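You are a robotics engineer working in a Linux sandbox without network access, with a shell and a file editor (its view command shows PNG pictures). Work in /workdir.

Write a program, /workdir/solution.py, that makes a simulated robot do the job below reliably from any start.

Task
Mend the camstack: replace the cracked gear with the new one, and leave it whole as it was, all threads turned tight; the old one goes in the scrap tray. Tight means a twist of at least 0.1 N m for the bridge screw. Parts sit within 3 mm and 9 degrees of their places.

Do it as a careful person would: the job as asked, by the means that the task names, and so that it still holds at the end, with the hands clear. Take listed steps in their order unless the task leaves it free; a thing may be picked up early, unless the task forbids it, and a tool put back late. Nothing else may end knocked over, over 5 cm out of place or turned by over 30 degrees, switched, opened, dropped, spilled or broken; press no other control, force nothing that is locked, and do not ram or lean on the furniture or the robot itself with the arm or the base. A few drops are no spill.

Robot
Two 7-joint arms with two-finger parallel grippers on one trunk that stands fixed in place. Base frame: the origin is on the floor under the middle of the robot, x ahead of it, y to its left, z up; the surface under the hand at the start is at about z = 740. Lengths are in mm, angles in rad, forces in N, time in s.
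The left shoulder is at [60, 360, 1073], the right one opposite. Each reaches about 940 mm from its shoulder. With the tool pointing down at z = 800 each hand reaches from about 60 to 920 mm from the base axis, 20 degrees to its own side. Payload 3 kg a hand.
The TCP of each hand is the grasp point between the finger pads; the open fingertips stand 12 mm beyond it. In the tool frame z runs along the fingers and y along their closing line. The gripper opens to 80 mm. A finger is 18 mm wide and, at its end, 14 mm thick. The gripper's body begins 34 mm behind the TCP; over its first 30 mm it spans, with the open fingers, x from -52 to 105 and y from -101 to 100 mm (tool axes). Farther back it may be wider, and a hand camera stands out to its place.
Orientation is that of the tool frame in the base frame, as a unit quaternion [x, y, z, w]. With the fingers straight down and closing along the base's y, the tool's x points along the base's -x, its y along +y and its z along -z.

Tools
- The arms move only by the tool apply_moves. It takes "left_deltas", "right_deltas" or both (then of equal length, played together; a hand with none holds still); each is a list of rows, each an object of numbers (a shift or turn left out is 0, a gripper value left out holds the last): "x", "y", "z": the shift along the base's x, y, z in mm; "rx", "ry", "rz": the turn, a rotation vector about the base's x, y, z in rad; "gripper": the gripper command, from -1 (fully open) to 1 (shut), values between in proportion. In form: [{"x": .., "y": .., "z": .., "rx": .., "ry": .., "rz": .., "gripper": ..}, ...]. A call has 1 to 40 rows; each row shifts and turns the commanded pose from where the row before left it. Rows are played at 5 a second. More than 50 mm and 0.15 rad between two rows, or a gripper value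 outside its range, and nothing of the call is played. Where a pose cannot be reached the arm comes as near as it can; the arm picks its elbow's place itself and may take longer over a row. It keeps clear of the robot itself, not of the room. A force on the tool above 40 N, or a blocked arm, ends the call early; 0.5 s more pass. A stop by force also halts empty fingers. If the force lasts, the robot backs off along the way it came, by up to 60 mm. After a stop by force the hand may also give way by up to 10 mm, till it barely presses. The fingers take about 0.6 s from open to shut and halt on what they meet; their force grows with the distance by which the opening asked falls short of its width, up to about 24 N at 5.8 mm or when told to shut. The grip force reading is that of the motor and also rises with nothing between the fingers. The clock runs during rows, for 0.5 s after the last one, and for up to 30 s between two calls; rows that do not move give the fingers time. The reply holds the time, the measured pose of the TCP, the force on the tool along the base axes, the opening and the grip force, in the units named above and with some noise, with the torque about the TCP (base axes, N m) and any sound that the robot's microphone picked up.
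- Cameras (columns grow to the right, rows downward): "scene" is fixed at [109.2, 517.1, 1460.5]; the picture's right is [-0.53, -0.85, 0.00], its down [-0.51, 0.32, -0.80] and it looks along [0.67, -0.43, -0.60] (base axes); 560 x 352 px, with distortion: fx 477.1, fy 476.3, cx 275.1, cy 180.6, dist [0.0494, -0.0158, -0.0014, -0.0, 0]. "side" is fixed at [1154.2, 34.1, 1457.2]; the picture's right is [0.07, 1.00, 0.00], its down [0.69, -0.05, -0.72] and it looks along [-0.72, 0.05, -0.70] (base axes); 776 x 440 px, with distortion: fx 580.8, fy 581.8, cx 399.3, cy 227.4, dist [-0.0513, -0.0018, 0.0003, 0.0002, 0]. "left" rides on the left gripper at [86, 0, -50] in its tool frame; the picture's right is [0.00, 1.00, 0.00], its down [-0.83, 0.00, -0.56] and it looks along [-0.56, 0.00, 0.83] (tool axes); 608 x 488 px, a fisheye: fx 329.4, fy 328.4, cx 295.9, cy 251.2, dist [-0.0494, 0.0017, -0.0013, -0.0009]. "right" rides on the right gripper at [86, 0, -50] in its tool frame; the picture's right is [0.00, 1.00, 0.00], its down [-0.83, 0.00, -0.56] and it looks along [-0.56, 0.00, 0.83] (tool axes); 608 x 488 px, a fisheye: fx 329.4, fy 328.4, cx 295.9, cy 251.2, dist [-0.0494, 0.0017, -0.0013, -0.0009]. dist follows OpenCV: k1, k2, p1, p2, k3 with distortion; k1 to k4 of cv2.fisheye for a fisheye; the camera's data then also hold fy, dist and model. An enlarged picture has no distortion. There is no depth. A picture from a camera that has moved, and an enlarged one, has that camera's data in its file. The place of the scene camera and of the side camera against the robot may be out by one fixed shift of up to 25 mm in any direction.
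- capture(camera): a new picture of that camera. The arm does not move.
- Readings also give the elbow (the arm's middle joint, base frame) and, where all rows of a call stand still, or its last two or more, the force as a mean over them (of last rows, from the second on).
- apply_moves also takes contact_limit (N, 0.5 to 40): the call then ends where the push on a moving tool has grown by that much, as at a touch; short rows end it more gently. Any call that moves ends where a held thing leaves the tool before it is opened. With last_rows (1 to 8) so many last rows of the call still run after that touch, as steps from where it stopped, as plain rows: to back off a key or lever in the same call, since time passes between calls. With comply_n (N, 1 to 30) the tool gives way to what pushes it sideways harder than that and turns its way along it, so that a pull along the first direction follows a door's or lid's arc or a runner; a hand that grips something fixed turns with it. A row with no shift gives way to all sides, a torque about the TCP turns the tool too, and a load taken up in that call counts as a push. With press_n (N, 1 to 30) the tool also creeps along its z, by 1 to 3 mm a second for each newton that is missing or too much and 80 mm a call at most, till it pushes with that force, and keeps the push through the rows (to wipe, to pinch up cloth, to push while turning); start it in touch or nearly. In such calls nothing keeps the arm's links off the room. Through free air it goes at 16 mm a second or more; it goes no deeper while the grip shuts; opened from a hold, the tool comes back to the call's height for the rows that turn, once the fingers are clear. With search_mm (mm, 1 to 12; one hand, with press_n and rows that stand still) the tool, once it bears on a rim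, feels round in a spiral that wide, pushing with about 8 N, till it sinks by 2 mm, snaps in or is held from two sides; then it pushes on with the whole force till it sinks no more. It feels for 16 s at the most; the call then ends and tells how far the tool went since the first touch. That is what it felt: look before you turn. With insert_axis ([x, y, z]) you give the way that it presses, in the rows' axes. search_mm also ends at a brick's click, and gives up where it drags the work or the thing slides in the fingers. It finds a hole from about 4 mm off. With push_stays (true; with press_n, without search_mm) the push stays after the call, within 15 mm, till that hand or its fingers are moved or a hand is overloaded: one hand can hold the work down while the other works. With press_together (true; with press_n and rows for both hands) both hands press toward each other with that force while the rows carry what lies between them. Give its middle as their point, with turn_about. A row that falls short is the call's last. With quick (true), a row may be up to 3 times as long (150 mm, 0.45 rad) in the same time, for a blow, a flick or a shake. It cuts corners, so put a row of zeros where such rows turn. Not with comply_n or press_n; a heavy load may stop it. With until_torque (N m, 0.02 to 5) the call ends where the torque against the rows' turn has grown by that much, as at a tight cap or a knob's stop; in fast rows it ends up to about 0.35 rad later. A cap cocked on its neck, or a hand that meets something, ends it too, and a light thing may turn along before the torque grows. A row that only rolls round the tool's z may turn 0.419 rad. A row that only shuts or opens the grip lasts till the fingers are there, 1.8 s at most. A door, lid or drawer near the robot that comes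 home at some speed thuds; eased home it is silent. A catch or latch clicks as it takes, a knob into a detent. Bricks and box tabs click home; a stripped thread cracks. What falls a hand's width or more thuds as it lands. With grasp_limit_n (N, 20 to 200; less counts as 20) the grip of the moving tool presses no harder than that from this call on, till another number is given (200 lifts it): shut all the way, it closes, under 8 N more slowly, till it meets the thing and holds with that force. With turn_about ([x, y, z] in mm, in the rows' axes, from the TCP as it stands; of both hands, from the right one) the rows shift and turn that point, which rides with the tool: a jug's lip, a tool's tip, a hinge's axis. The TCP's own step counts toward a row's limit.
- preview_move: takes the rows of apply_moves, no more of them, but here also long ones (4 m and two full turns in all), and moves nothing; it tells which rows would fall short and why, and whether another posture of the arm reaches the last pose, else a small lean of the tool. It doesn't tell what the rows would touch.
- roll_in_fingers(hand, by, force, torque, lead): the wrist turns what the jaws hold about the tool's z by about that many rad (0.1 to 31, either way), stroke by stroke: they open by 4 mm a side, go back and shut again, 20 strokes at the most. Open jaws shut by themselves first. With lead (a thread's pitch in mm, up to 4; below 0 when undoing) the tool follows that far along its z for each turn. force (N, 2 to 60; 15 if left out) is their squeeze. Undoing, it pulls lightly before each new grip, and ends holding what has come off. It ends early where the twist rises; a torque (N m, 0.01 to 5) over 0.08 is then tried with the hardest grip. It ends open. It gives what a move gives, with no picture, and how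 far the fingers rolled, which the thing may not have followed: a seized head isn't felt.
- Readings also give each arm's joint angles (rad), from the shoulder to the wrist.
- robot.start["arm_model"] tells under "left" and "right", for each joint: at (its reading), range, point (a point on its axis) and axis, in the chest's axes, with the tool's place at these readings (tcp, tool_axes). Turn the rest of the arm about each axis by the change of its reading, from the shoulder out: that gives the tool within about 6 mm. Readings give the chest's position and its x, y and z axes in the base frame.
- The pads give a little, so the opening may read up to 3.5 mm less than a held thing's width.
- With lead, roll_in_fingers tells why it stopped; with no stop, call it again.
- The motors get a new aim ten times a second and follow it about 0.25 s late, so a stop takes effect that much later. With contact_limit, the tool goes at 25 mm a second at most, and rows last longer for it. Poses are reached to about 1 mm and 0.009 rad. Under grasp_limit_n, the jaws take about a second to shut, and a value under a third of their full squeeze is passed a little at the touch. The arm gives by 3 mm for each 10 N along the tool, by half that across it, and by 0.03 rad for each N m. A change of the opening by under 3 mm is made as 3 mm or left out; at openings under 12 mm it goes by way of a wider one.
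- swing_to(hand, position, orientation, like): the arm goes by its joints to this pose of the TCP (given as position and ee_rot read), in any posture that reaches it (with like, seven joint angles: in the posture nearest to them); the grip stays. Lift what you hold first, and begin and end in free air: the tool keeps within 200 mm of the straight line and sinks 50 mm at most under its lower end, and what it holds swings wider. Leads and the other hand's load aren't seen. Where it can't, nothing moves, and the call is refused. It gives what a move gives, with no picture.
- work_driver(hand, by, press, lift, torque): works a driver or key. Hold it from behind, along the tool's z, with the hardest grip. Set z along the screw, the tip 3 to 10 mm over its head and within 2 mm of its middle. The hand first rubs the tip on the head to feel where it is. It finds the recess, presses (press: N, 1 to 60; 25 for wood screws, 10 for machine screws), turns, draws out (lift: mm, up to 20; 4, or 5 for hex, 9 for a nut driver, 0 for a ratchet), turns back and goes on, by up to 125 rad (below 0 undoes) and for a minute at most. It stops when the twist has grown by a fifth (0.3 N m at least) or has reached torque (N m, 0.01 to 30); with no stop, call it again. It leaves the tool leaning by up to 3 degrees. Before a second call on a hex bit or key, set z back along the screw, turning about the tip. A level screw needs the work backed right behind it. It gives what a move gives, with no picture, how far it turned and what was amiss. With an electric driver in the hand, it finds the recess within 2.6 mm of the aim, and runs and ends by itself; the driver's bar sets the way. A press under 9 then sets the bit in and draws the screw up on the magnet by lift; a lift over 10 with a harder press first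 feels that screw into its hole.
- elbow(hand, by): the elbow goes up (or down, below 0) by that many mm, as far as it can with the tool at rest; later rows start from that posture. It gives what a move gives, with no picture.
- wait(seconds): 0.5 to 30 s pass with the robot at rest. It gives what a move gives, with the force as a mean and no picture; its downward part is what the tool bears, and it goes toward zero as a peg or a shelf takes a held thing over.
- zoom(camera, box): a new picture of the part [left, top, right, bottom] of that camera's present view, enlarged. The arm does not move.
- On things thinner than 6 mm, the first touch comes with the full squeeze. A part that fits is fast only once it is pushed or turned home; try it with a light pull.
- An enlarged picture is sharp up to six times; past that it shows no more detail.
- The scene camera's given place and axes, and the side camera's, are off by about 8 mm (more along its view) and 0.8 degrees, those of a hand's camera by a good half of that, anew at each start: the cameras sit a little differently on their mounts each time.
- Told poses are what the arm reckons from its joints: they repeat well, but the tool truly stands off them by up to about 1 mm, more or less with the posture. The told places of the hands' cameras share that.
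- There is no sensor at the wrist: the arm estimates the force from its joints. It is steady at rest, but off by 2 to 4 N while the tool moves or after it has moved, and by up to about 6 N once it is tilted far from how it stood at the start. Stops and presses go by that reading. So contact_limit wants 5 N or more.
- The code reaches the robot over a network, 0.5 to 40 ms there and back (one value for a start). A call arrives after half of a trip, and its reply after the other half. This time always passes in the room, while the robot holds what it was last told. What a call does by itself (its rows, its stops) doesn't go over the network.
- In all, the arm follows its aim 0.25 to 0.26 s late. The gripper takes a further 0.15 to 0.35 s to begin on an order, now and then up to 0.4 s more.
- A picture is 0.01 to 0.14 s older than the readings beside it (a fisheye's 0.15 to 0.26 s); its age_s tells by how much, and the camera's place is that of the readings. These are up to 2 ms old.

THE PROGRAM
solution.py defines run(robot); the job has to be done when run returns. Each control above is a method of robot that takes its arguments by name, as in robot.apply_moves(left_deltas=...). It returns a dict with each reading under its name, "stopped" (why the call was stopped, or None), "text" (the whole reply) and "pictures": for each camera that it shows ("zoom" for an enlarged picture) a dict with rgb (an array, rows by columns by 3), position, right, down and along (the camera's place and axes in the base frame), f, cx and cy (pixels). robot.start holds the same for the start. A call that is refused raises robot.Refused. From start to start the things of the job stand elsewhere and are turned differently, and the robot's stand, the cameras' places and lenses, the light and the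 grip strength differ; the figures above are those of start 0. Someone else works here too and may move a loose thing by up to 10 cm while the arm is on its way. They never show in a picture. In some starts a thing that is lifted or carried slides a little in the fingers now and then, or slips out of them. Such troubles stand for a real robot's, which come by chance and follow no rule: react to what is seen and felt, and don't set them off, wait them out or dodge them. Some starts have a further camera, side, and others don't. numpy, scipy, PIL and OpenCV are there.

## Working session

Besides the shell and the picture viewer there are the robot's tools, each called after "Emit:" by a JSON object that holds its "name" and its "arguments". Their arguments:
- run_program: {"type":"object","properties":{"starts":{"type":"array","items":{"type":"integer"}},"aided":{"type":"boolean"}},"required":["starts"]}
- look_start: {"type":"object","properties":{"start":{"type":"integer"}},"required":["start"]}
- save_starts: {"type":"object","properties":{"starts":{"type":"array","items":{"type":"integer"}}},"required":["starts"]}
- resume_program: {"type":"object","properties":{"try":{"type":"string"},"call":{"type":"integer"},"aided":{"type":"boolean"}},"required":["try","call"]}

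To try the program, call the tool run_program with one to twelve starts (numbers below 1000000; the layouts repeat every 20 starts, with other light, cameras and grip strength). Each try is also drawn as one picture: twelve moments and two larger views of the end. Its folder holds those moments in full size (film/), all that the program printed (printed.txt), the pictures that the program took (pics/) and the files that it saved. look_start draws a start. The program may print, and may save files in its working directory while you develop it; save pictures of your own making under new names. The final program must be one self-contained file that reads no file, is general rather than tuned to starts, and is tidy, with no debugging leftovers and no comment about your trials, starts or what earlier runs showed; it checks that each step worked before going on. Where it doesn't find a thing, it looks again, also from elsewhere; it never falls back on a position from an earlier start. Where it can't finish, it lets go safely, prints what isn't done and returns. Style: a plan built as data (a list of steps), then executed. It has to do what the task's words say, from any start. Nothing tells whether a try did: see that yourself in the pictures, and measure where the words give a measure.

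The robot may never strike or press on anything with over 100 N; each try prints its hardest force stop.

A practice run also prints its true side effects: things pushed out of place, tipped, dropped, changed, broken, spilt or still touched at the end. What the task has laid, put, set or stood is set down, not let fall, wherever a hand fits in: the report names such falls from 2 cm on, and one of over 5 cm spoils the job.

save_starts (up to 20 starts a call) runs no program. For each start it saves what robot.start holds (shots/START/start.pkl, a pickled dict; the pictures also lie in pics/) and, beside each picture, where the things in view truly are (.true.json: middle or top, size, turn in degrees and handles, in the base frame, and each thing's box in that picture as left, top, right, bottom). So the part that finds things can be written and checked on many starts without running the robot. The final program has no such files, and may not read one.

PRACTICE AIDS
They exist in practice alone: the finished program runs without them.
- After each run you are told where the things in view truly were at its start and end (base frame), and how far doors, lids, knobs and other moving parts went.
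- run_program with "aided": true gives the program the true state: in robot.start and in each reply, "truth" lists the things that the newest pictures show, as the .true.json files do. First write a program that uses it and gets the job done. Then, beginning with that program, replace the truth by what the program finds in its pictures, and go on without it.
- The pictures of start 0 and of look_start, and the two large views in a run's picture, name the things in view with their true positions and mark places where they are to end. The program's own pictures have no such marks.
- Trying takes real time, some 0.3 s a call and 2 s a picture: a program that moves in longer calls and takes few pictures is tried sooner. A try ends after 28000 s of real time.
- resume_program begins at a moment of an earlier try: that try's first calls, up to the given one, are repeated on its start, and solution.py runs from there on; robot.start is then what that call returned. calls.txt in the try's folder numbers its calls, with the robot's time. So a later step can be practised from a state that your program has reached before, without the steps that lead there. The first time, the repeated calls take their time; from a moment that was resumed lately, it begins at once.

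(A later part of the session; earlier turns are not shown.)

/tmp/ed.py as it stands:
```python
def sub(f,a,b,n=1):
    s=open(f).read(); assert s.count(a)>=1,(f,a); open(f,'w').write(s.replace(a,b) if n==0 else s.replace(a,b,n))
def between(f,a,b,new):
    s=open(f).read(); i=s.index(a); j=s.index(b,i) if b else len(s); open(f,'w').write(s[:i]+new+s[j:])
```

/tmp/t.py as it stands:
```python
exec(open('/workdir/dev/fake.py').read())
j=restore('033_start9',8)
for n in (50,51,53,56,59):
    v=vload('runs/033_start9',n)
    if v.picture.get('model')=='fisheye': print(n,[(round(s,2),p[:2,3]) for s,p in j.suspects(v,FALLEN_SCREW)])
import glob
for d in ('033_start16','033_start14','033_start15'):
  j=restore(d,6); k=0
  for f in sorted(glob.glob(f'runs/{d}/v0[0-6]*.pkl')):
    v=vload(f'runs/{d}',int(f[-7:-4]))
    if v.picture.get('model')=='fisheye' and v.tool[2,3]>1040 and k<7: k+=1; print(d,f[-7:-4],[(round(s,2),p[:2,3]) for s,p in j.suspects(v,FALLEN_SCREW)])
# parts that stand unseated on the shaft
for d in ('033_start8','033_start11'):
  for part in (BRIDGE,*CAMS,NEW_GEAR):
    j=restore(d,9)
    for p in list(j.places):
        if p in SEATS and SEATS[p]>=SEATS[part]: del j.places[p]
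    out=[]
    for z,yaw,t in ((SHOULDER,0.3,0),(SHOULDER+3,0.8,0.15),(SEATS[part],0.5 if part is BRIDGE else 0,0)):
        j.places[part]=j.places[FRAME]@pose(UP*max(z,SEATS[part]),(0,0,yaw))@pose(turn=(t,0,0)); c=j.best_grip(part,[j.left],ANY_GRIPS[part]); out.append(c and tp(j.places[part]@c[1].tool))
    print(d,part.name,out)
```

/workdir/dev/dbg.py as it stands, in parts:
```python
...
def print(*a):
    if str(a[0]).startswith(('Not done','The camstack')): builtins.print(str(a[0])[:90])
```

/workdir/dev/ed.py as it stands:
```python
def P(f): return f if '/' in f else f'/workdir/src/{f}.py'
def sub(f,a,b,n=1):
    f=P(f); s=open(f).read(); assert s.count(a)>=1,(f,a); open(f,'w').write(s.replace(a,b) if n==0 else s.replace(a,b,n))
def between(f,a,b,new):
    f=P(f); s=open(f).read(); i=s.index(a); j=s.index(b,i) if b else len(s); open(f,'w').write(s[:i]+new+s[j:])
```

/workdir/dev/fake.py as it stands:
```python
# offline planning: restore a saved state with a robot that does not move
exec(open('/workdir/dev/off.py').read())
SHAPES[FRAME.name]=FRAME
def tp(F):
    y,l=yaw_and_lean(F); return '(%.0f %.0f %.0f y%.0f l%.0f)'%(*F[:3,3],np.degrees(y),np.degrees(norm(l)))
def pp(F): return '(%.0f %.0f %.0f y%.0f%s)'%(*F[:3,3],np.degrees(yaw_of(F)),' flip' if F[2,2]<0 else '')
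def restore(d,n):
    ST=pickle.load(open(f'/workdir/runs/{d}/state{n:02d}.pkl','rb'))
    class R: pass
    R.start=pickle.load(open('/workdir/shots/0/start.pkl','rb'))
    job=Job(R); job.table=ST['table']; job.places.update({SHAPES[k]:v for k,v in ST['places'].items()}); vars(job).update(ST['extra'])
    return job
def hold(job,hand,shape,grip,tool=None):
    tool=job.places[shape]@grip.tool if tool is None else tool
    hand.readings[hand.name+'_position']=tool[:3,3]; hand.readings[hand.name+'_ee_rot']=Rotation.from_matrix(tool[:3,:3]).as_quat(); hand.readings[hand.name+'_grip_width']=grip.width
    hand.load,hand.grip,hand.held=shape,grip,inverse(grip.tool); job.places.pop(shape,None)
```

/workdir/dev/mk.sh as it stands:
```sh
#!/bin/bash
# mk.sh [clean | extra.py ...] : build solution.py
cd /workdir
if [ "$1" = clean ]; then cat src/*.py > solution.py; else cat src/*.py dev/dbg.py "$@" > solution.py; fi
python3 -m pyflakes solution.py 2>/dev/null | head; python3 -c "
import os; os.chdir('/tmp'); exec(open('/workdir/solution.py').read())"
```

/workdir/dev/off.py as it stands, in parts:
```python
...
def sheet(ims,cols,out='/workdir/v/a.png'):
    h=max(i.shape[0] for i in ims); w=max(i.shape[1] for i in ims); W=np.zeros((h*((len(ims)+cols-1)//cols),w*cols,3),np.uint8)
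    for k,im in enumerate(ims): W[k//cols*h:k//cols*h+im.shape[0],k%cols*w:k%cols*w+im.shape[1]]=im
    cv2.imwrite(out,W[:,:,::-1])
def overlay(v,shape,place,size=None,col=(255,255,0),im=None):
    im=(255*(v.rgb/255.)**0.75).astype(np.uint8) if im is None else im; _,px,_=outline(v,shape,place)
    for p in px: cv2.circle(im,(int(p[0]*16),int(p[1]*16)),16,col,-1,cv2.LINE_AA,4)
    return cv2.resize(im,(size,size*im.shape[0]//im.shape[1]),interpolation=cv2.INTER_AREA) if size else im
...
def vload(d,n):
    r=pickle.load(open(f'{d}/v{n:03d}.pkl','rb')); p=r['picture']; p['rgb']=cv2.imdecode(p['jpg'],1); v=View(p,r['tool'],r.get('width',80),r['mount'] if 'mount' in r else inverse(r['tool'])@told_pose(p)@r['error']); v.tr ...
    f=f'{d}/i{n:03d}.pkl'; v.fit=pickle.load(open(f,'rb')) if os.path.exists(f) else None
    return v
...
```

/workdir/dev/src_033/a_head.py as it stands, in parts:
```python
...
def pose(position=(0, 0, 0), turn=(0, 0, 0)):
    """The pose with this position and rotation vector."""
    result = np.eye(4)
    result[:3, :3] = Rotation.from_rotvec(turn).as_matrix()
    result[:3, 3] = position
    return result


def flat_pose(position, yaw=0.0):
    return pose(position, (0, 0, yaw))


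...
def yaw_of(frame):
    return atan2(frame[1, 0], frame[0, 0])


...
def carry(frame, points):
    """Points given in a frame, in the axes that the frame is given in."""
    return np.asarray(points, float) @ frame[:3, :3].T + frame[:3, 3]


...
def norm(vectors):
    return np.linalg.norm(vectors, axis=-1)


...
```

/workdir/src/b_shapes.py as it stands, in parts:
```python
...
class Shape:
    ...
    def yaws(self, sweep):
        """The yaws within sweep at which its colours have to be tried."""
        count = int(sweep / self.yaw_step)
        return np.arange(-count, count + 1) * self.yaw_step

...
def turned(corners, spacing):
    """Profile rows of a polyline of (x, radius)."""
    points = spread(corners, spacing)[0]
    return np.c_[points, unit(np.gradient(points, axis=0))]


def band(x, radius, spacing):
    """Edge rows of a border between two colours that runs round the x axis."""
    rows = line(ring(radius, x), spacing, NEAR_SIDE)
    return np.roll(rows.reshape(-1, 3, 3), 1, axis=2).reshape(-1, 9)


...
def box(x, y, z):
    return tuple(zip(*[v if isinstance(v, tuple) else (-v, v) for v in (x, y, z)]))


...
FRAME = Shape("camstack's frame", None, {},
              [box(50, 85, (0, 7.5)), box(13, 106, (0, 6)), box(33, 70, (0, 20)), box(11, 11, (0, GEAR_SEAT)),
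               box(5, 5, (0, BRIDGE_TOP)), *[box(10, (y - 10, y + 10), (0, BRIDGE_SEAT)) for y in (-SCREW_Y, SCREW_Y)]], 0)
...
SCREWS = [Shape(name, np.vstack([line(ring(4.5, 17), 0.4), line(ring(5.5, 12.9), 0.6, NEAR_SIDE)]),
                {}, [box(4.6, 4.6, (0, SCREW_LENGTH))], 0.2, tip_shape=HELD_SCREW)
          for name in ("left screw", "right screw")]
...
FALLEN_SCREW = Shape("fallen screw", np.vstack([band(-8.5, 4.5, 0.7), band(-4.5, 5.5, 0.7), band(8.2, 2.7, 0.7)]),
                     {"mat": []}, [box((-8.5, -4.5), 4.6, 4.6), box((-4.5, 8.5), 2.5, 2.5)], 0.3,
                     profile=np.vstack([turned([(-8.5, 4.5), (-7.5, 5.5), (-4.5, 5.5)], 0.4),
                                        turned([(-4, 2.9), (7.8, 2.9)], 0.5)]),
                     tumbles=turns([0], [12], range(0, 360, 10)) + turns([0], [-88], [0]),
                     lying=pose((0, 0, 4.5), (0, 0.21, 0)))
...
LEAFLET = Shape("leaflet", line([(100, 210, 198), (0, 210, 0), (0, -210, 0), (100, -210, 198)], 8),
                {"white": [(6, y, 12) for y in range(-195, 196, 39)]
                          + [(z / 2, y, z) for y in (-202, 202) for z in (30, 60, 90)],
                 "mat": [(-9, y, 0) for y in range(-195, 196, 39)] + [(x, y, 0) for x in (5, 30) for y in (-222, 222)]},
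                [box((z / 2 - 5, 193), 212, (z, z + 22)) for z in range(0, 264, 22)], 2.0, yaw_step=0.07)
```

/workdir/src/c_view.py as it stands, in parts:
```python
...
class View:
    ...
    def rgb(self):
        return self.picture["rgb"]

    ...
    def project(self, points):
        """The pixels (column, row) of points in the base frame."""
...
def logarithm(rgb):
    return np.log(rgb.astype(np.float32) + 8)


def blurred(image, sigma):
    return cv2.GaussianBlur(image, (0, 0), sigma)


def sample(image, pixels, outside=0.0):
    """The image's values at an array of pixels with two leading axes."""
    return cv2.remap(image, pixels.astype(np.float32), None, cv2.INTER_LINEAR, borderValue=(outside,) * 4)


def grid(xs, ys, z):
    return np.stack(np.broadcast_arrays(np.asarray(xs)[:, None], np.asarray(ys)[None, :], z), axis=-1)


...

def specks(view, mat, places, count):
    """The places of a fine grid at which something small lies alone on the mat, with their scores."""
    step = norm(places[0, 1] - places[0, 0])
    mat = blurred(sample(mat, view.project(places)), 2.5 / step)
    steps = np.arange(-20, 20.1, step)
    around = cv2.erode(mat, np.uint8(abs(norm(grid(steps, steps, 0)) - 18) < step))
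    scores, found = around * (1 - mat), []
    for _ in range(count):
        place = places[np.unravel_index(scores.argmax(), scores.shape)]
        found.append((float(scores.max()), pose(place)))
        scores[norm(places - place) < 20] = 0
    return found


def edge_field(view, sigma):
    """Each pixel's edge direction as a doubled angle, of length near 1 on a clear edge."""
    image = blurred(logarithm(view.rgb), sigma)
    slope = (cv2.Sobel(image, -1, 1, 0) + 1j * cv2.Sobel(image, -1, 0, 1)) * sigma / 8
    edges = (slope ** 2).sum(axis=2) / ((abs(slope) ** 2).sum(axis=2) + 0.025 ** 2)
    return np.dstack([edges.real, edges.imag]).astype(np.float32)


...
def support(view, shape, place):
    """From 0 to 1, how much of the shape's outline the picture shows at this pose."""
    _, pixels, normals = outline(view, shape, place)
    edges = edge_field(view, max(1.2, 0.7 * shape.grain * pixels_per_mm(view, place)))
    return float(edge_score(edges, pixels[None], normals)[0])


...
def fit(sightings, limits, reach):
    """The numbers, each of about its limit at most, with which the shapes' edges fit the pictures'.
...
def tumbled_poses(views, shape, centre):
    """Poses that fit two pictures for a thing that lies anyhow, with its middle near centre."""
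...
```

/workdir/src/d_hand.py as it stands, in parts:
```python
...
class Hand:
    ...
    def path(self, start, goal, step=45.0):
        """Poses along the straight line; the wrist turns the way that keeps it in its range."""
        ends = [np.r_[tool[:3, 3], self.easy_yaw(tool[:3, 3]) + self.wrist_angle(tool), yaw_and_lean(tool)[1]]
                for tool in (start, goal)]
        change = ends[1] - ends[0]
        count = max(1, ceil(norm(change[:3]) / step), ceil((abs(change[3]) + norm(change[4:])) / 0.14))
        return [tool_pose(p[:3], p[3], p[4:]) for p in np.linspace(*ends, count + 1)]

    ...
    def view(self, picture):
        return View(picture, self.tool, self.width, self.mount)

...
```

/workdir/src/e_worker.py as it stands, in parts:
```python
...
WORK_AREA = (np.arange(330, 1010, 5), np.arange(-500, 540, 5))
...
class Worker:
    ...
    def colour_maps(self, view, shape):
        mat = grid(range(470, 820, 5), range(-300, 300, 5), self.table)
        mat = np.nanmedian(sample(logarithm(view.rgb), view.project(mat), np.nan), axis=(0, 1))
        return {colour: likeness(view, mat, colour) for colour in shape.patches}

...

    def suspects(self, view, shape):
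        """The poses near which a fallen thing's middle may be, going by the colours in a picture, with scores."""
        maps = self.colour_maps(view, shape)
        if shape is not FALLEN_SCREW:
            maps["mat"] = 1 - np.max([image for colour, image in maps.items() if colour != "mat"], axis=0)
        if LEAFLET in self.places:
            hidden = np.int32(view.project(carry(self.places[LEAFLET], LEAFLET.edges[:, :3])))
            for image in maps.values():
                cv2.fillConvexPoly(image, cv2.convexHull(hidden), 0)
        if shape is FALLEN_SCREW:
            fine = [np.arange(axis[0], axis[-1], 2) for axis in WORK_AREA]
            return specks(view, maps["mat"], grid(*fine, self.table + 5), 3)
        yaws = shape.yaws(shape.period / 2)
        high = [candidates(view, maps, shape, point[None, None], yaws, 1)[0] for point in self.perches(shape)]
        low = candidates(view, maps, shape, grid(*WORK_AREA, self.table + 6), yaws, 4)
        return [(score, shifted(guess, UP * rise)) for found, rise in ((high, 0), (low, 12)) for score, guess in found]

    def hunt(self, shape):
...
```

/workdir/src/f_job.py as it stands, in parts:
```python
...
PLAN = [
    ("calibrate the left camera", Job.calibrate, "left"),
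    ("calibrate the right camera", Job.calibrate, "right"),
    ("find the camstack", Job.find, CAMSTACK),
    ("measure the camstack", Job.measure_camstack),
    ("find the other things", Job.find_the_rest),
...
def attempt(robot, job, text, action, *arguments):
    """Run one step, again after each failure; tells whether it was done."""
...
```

```bash
cd /workdir && cat > /tmp/e1.py <<'E'
import sys; sys.path.insert(0,'/workdir/dev')
from ed import *
between('c_view','def specks(','def edge_field','''def specks(view, places, free, count):
    """The free places of a fine grid at which something small is darker than all around it, with their scores."""
    step = norm(places[0, 1] - places[0, 0])
    light = blurred(sample(logarithm(view.rgb).mean(axis=2), view.project(places)), 2.5 / step)
    steps = np.arange(-18, 18.1, step)
    around = cv2.erode(light, np.uint8(abs(norm(grid(steps, steps, 0)) - 16) < step))
    scores, found = 2 * (around - light) * free, []
    for _ in range(count):
        place = places[np.unravel_index(scores.argmax(), scores.shape)]
        found.append((float(scores.max()), pose(place)))
        scores[norm(places - place) < 20] = 0
    return found


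''')
between('e_worker','''        maps = self.colour_maps(view, shape)
        if shape is not FALLEN''','''        yaws = shape.yaws(shape.period / 2)
        high''','''        if shape is FALLEN_SCREW:
            places = grid(*[np.arange(axis[0], axis[-1], 2) for axis in WORK_AREA], self.table + 5)
            free = self.uncovered(view, self.places.keys() - self.strayed - {FRAME})
            return specks(view, places, sample(free, view.project(places)), 3)
        free = self.uncovered(view, self.places.keys() & {LEAFLET})
        maps = {colour: image * free for colour, image in self.colour_maps(view, shape).items() if colour != "mat"}
        maps["mat"] = 1 - np.max(list(maps.values()), axis=0)
''')
sub('e_worker','''    def suspects(self''','''    def uncovered(self, view, shapes):
        """For each pixel, 0 where one of these things shows and else 1."""
        image = np.ones(view.rgb.shape[:2], np.float32)
        for shape in shapes:
            pixels = view.project(carry(self.places[shape], shape.edges[:, :3]))
            cv2.fillConvexPoly(image, cv2.convexHull(np.int32(pixels)), 0)
        return image

    def suspects(self''')
sub('b_shapes','''{"mat": []}, [box((-8.5''','''{}, [box((-8.5''')
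E
python3 /tmp/e1.py; sed -i '/^# parts that stand/,$d' /tmp/t.py; python3 /tmp/t.py
```

```text
50 [(0.92, array([728., 250.])), (0.77, array([ 724., -252.])), (0.45, array([740.,  -4.]))]
53 [(0.89, array([ 728., -258.])), (0.58, array([726., 246.])), (0.4, array([744.,  -8.]))]
56 [(0.97, array([726., 250.])), (0.75, array([ 724., -248.])), (0.49, array([744.,  -4.]))]
59 [(0.88, array([728., 250.])), (0.74, array([ 722., -252.])), (0.41, array([740.,  -4.]))]
033_start16 001 [(0.73, array([864., -64.])), (0.43, array([ 840., -158.])), (0.29, array([684.,  44.]))]
033_start16 002 [(0.73, array([864., -64.])), (0.43, array([ 840., -158.])), (0.29, array([684.,  44.]))]
033_start16 003 [(0.64, array([868., -68.])), (0.5, array([ 850., -248.])), (0.21, array([646., 162.]))]
033_start16 004 [(0.64, array([868., -68.])), (0.5, array([ 850., -248.])), (0.21, array([646., 162.]))]
033_start16 005 [(0.72, array([870., -62.])), (0.44, array([690.,  50.])), (0.29, array([694., 172.]))]
033_start16 010 [(0.87, array([872., -68.])), (0.52, array([694.,  46.])), (0.41, array([ 846., -160.]))]
033_start16 026 [(1.37, array([786., 114.])), (0.26, array([718.,  98.])), (0.17, array([ 680., -500.]))]
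033_start14 001 [(1.46, array([ 760., -120.])), (1.0, array([ 772., -338.])), (0.69, array([ 752., -214.]))]
033_start14 002 [(1.46, array([ 760., -120.])), (1.0, array([ 772., -338.])), (0.69, array([ 752., -214.]))]
033_start14 003 [(1.38, array([ 754., -128.])), (0.48, array([ 758., -312.])), (0.3, array([696., 156.]))]
033_start14 004 [(1.38, array([ 754., -128.])), (0.48, array([ 758., -312.])), (0.3, array([696., 156.]))]
033_start14 005 [(1.39, array([ 758., -126.])), (1.21, array([ 762., -340.])), (0.39, array([750.,  46.]))]
033_start14 010 [(1.33, array([ 756., -342.])), (1.15, array([ 752., -126.])), (0.37, array([744.,  46.]))]
033_start14 042 [(1.44, array([ 556., -384.])), (1.38, array([ 688., -216.])), (0.37, array([ 618., -280.]))]
033_start15 005 [(1.35, array([762., -12.])), (1.05, array([ 776., -220.])), (0.37, array([744.,  48.]))]
033_start15 010 [(1.41, array([ 774., -224.])), (1.12, array([762., -14.])), (0.36, array([700.,  44.]))]
033_start15 026 [(1.63, array([ 532., -118.])), (1.22, array([686.,  40.])), (0.93, array([ 640., -500.]))]
033_start15 049 [(2.03, array([ 548., -146.])), (1.53, array([550., 128.])), (0.81, array([692.,  34.]))]
033_start15 053 [(2.08, array([ 548., -144.])), (1.56, array([506.,  90.])), (0.73, array([690.,  34.]))]
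033_start15 066 [(2.45, array([454.,  -6.])), (2.13, array([ 548., -146.])), (1.62, array([640., 192.]))]
```

```bash
cd /workdir && sed -n 176,181p runs/033_start9/calls.txt | cut -c1-150; cat > /tmp/b.py <<'E'
DBG['calls']=178
def body(robot,job):
    screw=SCREWS[1]; job.places[screw]=flat_pose((720,330,855)); job.strayed.add(screw)
    attempt(robot,job,*PLAN[8])
E
python3 dev/res.py 033_start9 8 /tmp/b.py > /tmp/r.py; dev/mk.sh /tmp/r.py
```

```text
176 565.6 s apply_moves
177 567.6 s wait
178 569.0 s apply_moves
179 570.9 s apply_moves
180 570.9 s capture
181 572.0 s zoom
resume 033_start9 call 154
```

Emit:
{"name": "resume_program", "arguments": {"try": "033_start9", "call": 178, "aided": true}}

```text
start 9: the program ran to its end; ended at 912 s after 225 calls; force stops 0; side effects: none; picture: runs/035_start9/film.png
truly, at the start (base frame, mm): new gear middle [604.0, -88.0, 747.0], turned -32.0 degrees; red zigzag cam middle [730.0, 50.0, 783.0], turned -90.0 degrees; yellow scallop cam middle [730.0, 50.0, 794.0], turned -90.0 degrees; green blind hem cam middle [730.0, 50.0, 805.0], turned -90.0 degrees; blue wave cam middle [730.0, 50.0, 816.0], turned -90.0 degrees; bearing bridge middle [730.0, 50.0, 827.0], turned -90.0 degrees; bridge screw middle [730.0, 102.0, 826.0], turned -90.0 degrees; bridge screw middle [730.0, -2.0, 826.0], turned -90.0 degrees; cracked gear middle [730.0, 50.0, 771.0], turned -90.0 degrees; scrap top [611.0, -230.0, 744.0], turned -58.0 degrees; scrap tray middle [611.0, -230.0, 754.0], turned -58.0 degrees; cross screwdriver middle [832.0, -245.0, 755.0], turned 79.0 degrees; screw block middle [720.0, 370.0, 745.0], turned 0.0 degrees
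truly, at the end (base frame, mm): new gear middle [604.0, -88.0, 747.0], turned -32.0 degrees; red zigzag cam middle [730.0, 50.0, 783.0], turned -90.0 degrees; yellow scallop cam middle [730.0, 50.0, 794.0], turned -90.0 degrees; green blind hem cam middle [730.0, 50.0, 805.0], turned -90.0 degrees; blue wave cam middle [730.0, 50.0, 816.0], turned -90.0 degrees; bearing bridge middle [730.0, 50.0, 827.0], turned -90.0 degrees; bridge screw middle [739.0, 371.0, 751.0], turned 67.0 degrees; bridge screw middle [728.0, 249.0, 744.0], turned -35.0 degrees; cracked gear middle [730.0, 50.0, 771.0], turned -90.0 degrees; scrap top [611.0, -230.0, 744.0], turned -58.0 degrees; cross screwdriver middle [661.0, -318.0, 748.0], turned 43.0 degrees; scrap tray middle [611.0, -230.0, 754.0], turned -58.0 degrees; screw block middle [721.0, 370.0, 745.0], turned 0.0 degrees
```

```bash
cd /workdir; d=$(ls -d runs/035*); grep -E -v ' mv .*\] $' $d/log.txt | cut -c1-230 | head -70
```

```text
== step 8 take out the right screw t 569.0 call 178
    v002 l inspect screw block 0.80 OK (724.3 373.8 740.4 y-0.1) moved [4.3 3.8 0. ] [0.  0.  0.5] T[721.0, 370.0, 745.0] y0 t0
    v003 l inspect right screw 0.16 NO (698.2 375.4 742.9 y-44.0) moved [-6.1  1.5  0. ] [ 0.   0.  -0.2] T[739.0, 371.0, 751.0] y67 t0 T[728.0, 249.0, 744.0] y-35 t77
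    v004 l inspect right screw 0.20 NO (727.4 3.6 823.4 y-70.4) moved [-2.3  4.5  0. ] [0.  0.  2.9] T[739.0, 371.0, 751.0] y67 t0 T[728.0, 249.0, 744.0] y-35 t77
  > hunt fallen screw
    v007 examine fallen screw from (730.0 252.0 745.4 y0.0) 0.45 NO [727.9 249.1 744.2] y-139 t14 flat T[739.0, 371.0, 751.0] y67 t0 T[728.0, 249.0, 744.0] y-35 t77
    v009 examine fallen screw from (728.0 -252.0 745.4 y0.0) 0.44 NO [ 729.4 -252.6  747.4] y-139 t8  T[739.0, 371.0, 751.0] y67 t0 T[728.0, 249.0, 744.0] y-35 t77
    v011 examine fallen screw from (746.0 -4.0 745.4 y0.0) 0.19 NO [742.  -11.6 747.4] y-38 t12 flat T[739.0, 371.0, 751.0] y67 t0 T[728.0, 249.0, 744.0] y-35 t77
    v014 examine fallen screw from (724.0 -254.0 745.4 y0.0) 0.42 NO [ 729.6 -252.5  747.5] y-137 t5  T[739.0, 371.0, 751.0] y67 t0 T[728.0, 249.0, 744.0] y-35 t77
    v016 examine fallen screw from (592.0 -426.0 745.4 y0.0) 0.12 NO [ 595.5 -431.8  742. ] y-87 t4 flat T[739.0, 371.0, 751.0] y67 t0 T[728.0, 249.0, 744.0] y-35 t77
    v019 examine fallen screw from (728.0 -254.0 745.4 y0.0) 0.40 NO [ 729.7 -252.3  747.3] y-137 t5 flat T[739.0, 371.0, 751.0] y67 t0 T[728.0, 249.0, 744.0] y-35 t77
    v021 examine fallen screw from (588.0 -412.0 745.4 y0.0) 0.22 NO [ 590.2 -403.9  741. ] y-178 t1  T[739.0, 371.0, 751.0] y67 t0 T[728.0, 249.0, 744.0] y-35 t77
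    v024 examine fallen screw from (730.0 -250.0 745.4 y0.0) 0.39 NO [ 729.2 -253.4  745.5] y41 t14 flat T[739.0, 371.0, 751.0] y67 t0 T[728.0, 249.0, 744.0] y-35 t77
    v026 examine fallen screw from (734.0 254.0 745.4 y0.0) 0.37 NO [728.1 249.8 743.7] y-138 t15 flat T[739.0, 371.0, 751.0] y67 t0 T[728.0, 249.0, 744.0] y-35 t77
    v030 examine fallen screw from (732.0 -252.0 745.4 y0.0) 0.43 NO [ 729.9 -252.3  747.9] y-138 t6  T[739.0, 371.0, 751.0] y67 t0 T[728.0, 249.0, 744.0] y-35 t77
    v032 examine fallen screw from (732.0 248.0 745.4 y0.0) 0.31 NO [727.5 249.1 745.4] y-142 t4 flat T[739.0, 371.0, 751.0] y67 t0 T[728.0, 249.0, 744.0] y-35 t77
  > hunt fallen screw
    v035 examine fallen screw from (726.0 250.0 745.4 y0.0) 0.48 NO [727.9 248.8 744.6] y-139 t14 flat T[739.0, 371.0, 751.0] y67 t0 T[728.0, 249.0, 744.0] y-35 t77
    v037 examine fallen screw from (724.0 -250.0 745.4 y0.0) 0.45 NO [ 729.7 -252.3  748.2] y-138 t6  T[739.0, 371.0, 751.0] y67 t0 T[728.0, 249.0, 744.0] y-35 t77
    v039 examine fallen screw from (742.0 -4.0 745.4 y0.0) 0.17 NO [734.8  -2.6 751.7] y-93 t90  T[739.0, 371.0, 751.0] y67 t0 T[728.0, 249.0, 744.0] y-35 t77
    v042 examine fallen screw from (726.0 -254.0 745.4 y0.0) 0.42 NO [ 729.8 -252.4  747.8] y-137 t5  T[739.0, 371.0, 751.0] y67 t0 T[728.0, 249.0, 744.0] y-35 t77
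    v045 examine fallen screw from (726.0 -256.0 745.4 y0.0) 0.44 NO [ 729.8 -252.4  747.5] y-137 t5  T[739.0, 371.0, 751.0] y67 t0 T[728.0, 249.0, 744.0] y-35 t77
    v047 examine fallen screw from (588.0 -412.0 745.4 y0.0) 0.17 NO [ 595.5 -408.9  743.1] y-87 t3 flat T[739.0, 371.0, 751.0] y67 t0 T[728.0, 249.0, 744.0] y-35 t77
    v050 examine fallen screw from (730.0 -252.0 745.4 y0.0) 0.44 NO [ 729.2 -253.2  747.2] y43 t11 flat T[739.0, 371.0, 751.0] y67 t0 T[728.0, 249.0, 744.0] y-35 t77
    v052 examine fallen screw from (732.0 252.0 745.4 y0.0) 0.32 NO [727.7 250.  742.5] y-128 t6 flat T[739.0, 371.0, 751.0] y67 t0 T[728.0, 249.0, 744.0] y-35 t77
    v056 examine fallen screw from (730.0 -256.0 745.4 y0.0) 0.41 NO [ 729.5 -253.2  746.6] y43 t11 flat T[739.0, 371.0, 751.0] y67 t0 T[728.0, 249.0, 744.0] y-35 t77
    v058 examine fallen screw from (734.0 244.0 745.4 y0.0) 0.44 NO [728.1 249.5 743.9] y-134 t14 flat T[739.0, 371.0, 751.0] y67 t0 T[728.0, 249.0, 744.0] y-35 t77
    v060 examine fallen screw from (608.0 -298.0 745.4 y0.0) 0.22 NO [ 611.2 -292.1  751.5] y18 t2  T[739.0, 371.0, 751.0] y67 t0 T[728.0, 249.0, 744.0] y-35 t77
```

```bash
cd /workdir && cat > /tmp/t.py <<'E'
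exec(open('/workdir/dev/off.py').read())
d='runs/035_start9'; ims=[]
for n in (6,7,25,26):
    v=vload(d,n); ims.append(cv2.resize(v.rgb,(400,400)))
for n in (6,7,25,26):
    v=vload(d,n); ims.append(overlay(v,FALLEN_SCREW,v.fit['place'],400)); print(v.rgb.shape,support(v,FALLEN_SCREW,v.fit['place']))
sheet(ims,4)
E
python3 /tmp/t.py
```

```text
(608, 608, 3) 0.5797089973319536
(608, 608, 3) 0.3307873730266458
(608, 608, 3) 0.2954625547828809
(608, 608, 3) 0.4362972913279809
```

View /workdir/v/a.png

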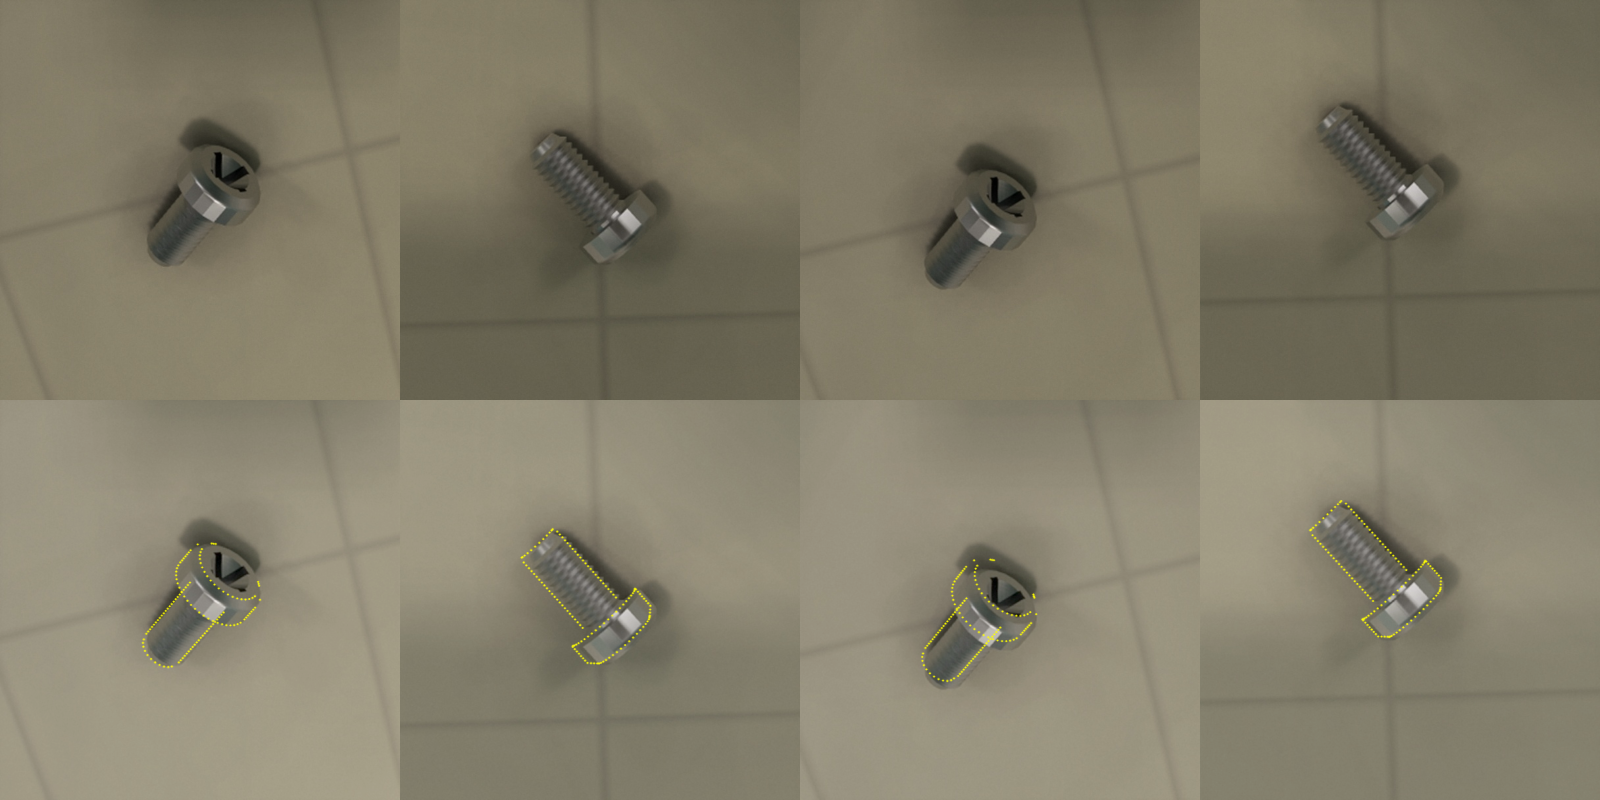

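```bash
cd /workdir && cat > /tmp/t.py <<'E'
exec(open('/workdir/dev/off.py').read())
d='runs/035_start9'
T=[(6,7),(25,26),(31,32),(34,35),(51,52),(57,58)]; F=[(8,9),(10,11),(13,14),(15,16),(20,21),(59,60)]
V={n:vload(d,n) for p in T+F for n in p}
def mk(grain,r,R):
    top=band(-8.5,4.3,0.7); top[:,6:]=(-1,0,0)
    return replace(FALLEN_SCREW,grain=grain,edges=np.vstack([top,band(-4.5,R,0.7),band(8.3,2.2,0.7)]),
      profile=np.vstack([turned([(-8.5,4.3),(-7.4,R),(-4.5,R)],0.4),turned([(-4,r),(7.3,r)],0.5)]))
for grain,r,R in ((.5,2.7,5.35),(.7,2.7,5.35),(.5,2.55,5.25),(.7,2.55,5.25),(1,2.6,5.3)):
    S=mk(grain,r,R); out=[]
    for p in T+F:
        vs=[V[n] for n in p]; c=vs[0].fit['guess']
        s,pl=max(((np.mean([support(v,S,q) for v in vs]),q) for q in tumbled_poses(vs,S,c)),key=lambda x:x[0])
        out.append('%.2f'%s+(' y%.0f t%.0f z%.1f|'%(np.degrees(yaw_of(pl)),np.degrees(acos(pl[2,2])),pl[2,3]-740) if p in T else ''))
    print(grain,r,R,*out,flush=True)
E
time python3 /tmp/t.py
```

```text
0.5 2.7 5.35 0.60 y-141 t15 z5.0| 0.55 y-143 t13 z5.5| 0.46 y-147 t9 z5.5| 0.48 y-145 t10 z4.9| 0.46 y-147 t10 z4.4| 0.45 y-138 t2 z3.0| 0.59 0.37 0.57 0.11 0.21 0.21
0.7 2.7 5.35 0.46 y-148 t8 z4.2| 0.49 y-148 t8 z5.1| 0.42 y-148 t10 z5.4| 0.43 y-134 t3 z1.4| 0.44 y-134 t3 z1.2| 0.45 y-137 t2 z3.0| 0.59 0.39 0.58 0.13 0.21 0.24
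0.5 2.55 5.25 0.55 y-138 t11 z5.1| 0.53 y-146 t9 z5.2| 0.46 y-145 t11 z5.8| 0.47 y-147 t10 z4.9| 0.46 y-148 t10 z4.4| 0.49 y-138 t14 z5.0| 0.54 0.30 0.54 0.12 0.15 0.20
0.7 2.55 5.25 0.57 y-140 t14 z4.9| 0.43 y-149 t7 z4.9| 0.44 y-146 t9 z5.6| 0.43 y-150 t6 z4.5| 0.41 y-132 t5 z1.1| 0.48 y-139 t12 z4.8| 0.53 0.29 0.54 0.13 0.15 0.20
1 2.6 5.3 0.39 y-133 t10 z1.7| 0.41 y-138 t6 z2.5| 0.43 y-132 t5 z2.4| 0.45 y-134 t6 z1.7| 0.45 y-134 t3 z1.2| 0.44 y-127 t1 z3.1| 0.57 0.38 0.61 0.11 0.14 0.21
real	1m51.655s
user	1m51.274s
sys	0m5.658s
```

```bash
cd /workdir; ls; ls dev runs; wc -l src/*
```

```text
dev
pics
runs
shots
solution.py
src
start0
v
dev:
collect.py
dbg.py
drop1.py
drop2.py
drops031.txt
ed.py
fake.py
kin.py
lib0.py
mk.sh
mont.py
off.py
p.py
p2.py
res.py
s.py
scr.py
src_024
src_030
src_031
src_033
t1.py
t10.py
t11.py
t12.py
t13.py
t14.py
t15.py
t16.py
t17.py
t18.py
t19.py
t2.py
t20.py
t21.py
t22.py
t23.py
t24.py
t3.py
t4.py
t5.py
t6.py
t7.py
t8.py
t9.py
tumble.py
tumble2.py
x.py
x1.py
x2.py

runs:
002_start0
003_start0
004_start0
005_start0
006_start0
007_start0
008_start0
008_start3
008_start4
009_start6
010_start0
011_start4
012_start4
013_start4
014_start0
015_start0
016_start0
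017_start0
018_start10
019_start4
020_start0
021_start10
021_start11
021_start13
021_start15
021_start16
021_start21
021_start23
021_start26
021_start34
021_start37
021_start39
021_start8
022_start10
022_start11
022_start8
023_start12
023_start2
023_start3
023_start4
024_start0
024_start1
024_start10
024_start11
024_start12
024_start13
024_start15
024_start16
024_start2
024_start3
024_start5
024_start8
025_start2
026_start2
027_start12
028_start0
028_start1
028_start14
028_start17
028_start18
028_start19
028_start2
028_start3
028_start6
028_start7
028_start8
028_start9
029_start22
029_start24
029_start25
029_start27
029_start28
029_start30
029_start31
029_start32
029_start33
029_start35
029_start36
029_start38
030_start20
030_start29
030_start40
030_start41
030_start42
030_start43
030_start45
030_start46
030_start47
030_start48
030_start49
030_start55
031_start0
031_start1
031_start11
031_start12
031_start13
031_start15
031_start17
031_start2
031_start3
031_start4
031_start6
031_start9
032_start0
032_start1
032_start10
032_start11
032_start2
032_start3
032_start4
032_start5
032_start6
032_start7
032_start8
032_start9
033_start10
033_start11
033_start12
033_start13
033_start14
033_start15
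033_start16
033_start17
033_start18
033_start19
033_start8
033_start9
034_start15
035_start9
  104 src/a_head.py
  302 src/b_shapes.py
  252 src/c_view.py
  234 src/d_hand.py
  465 src/e_worker.py
  470 src/f_job.py
 1827 total
```

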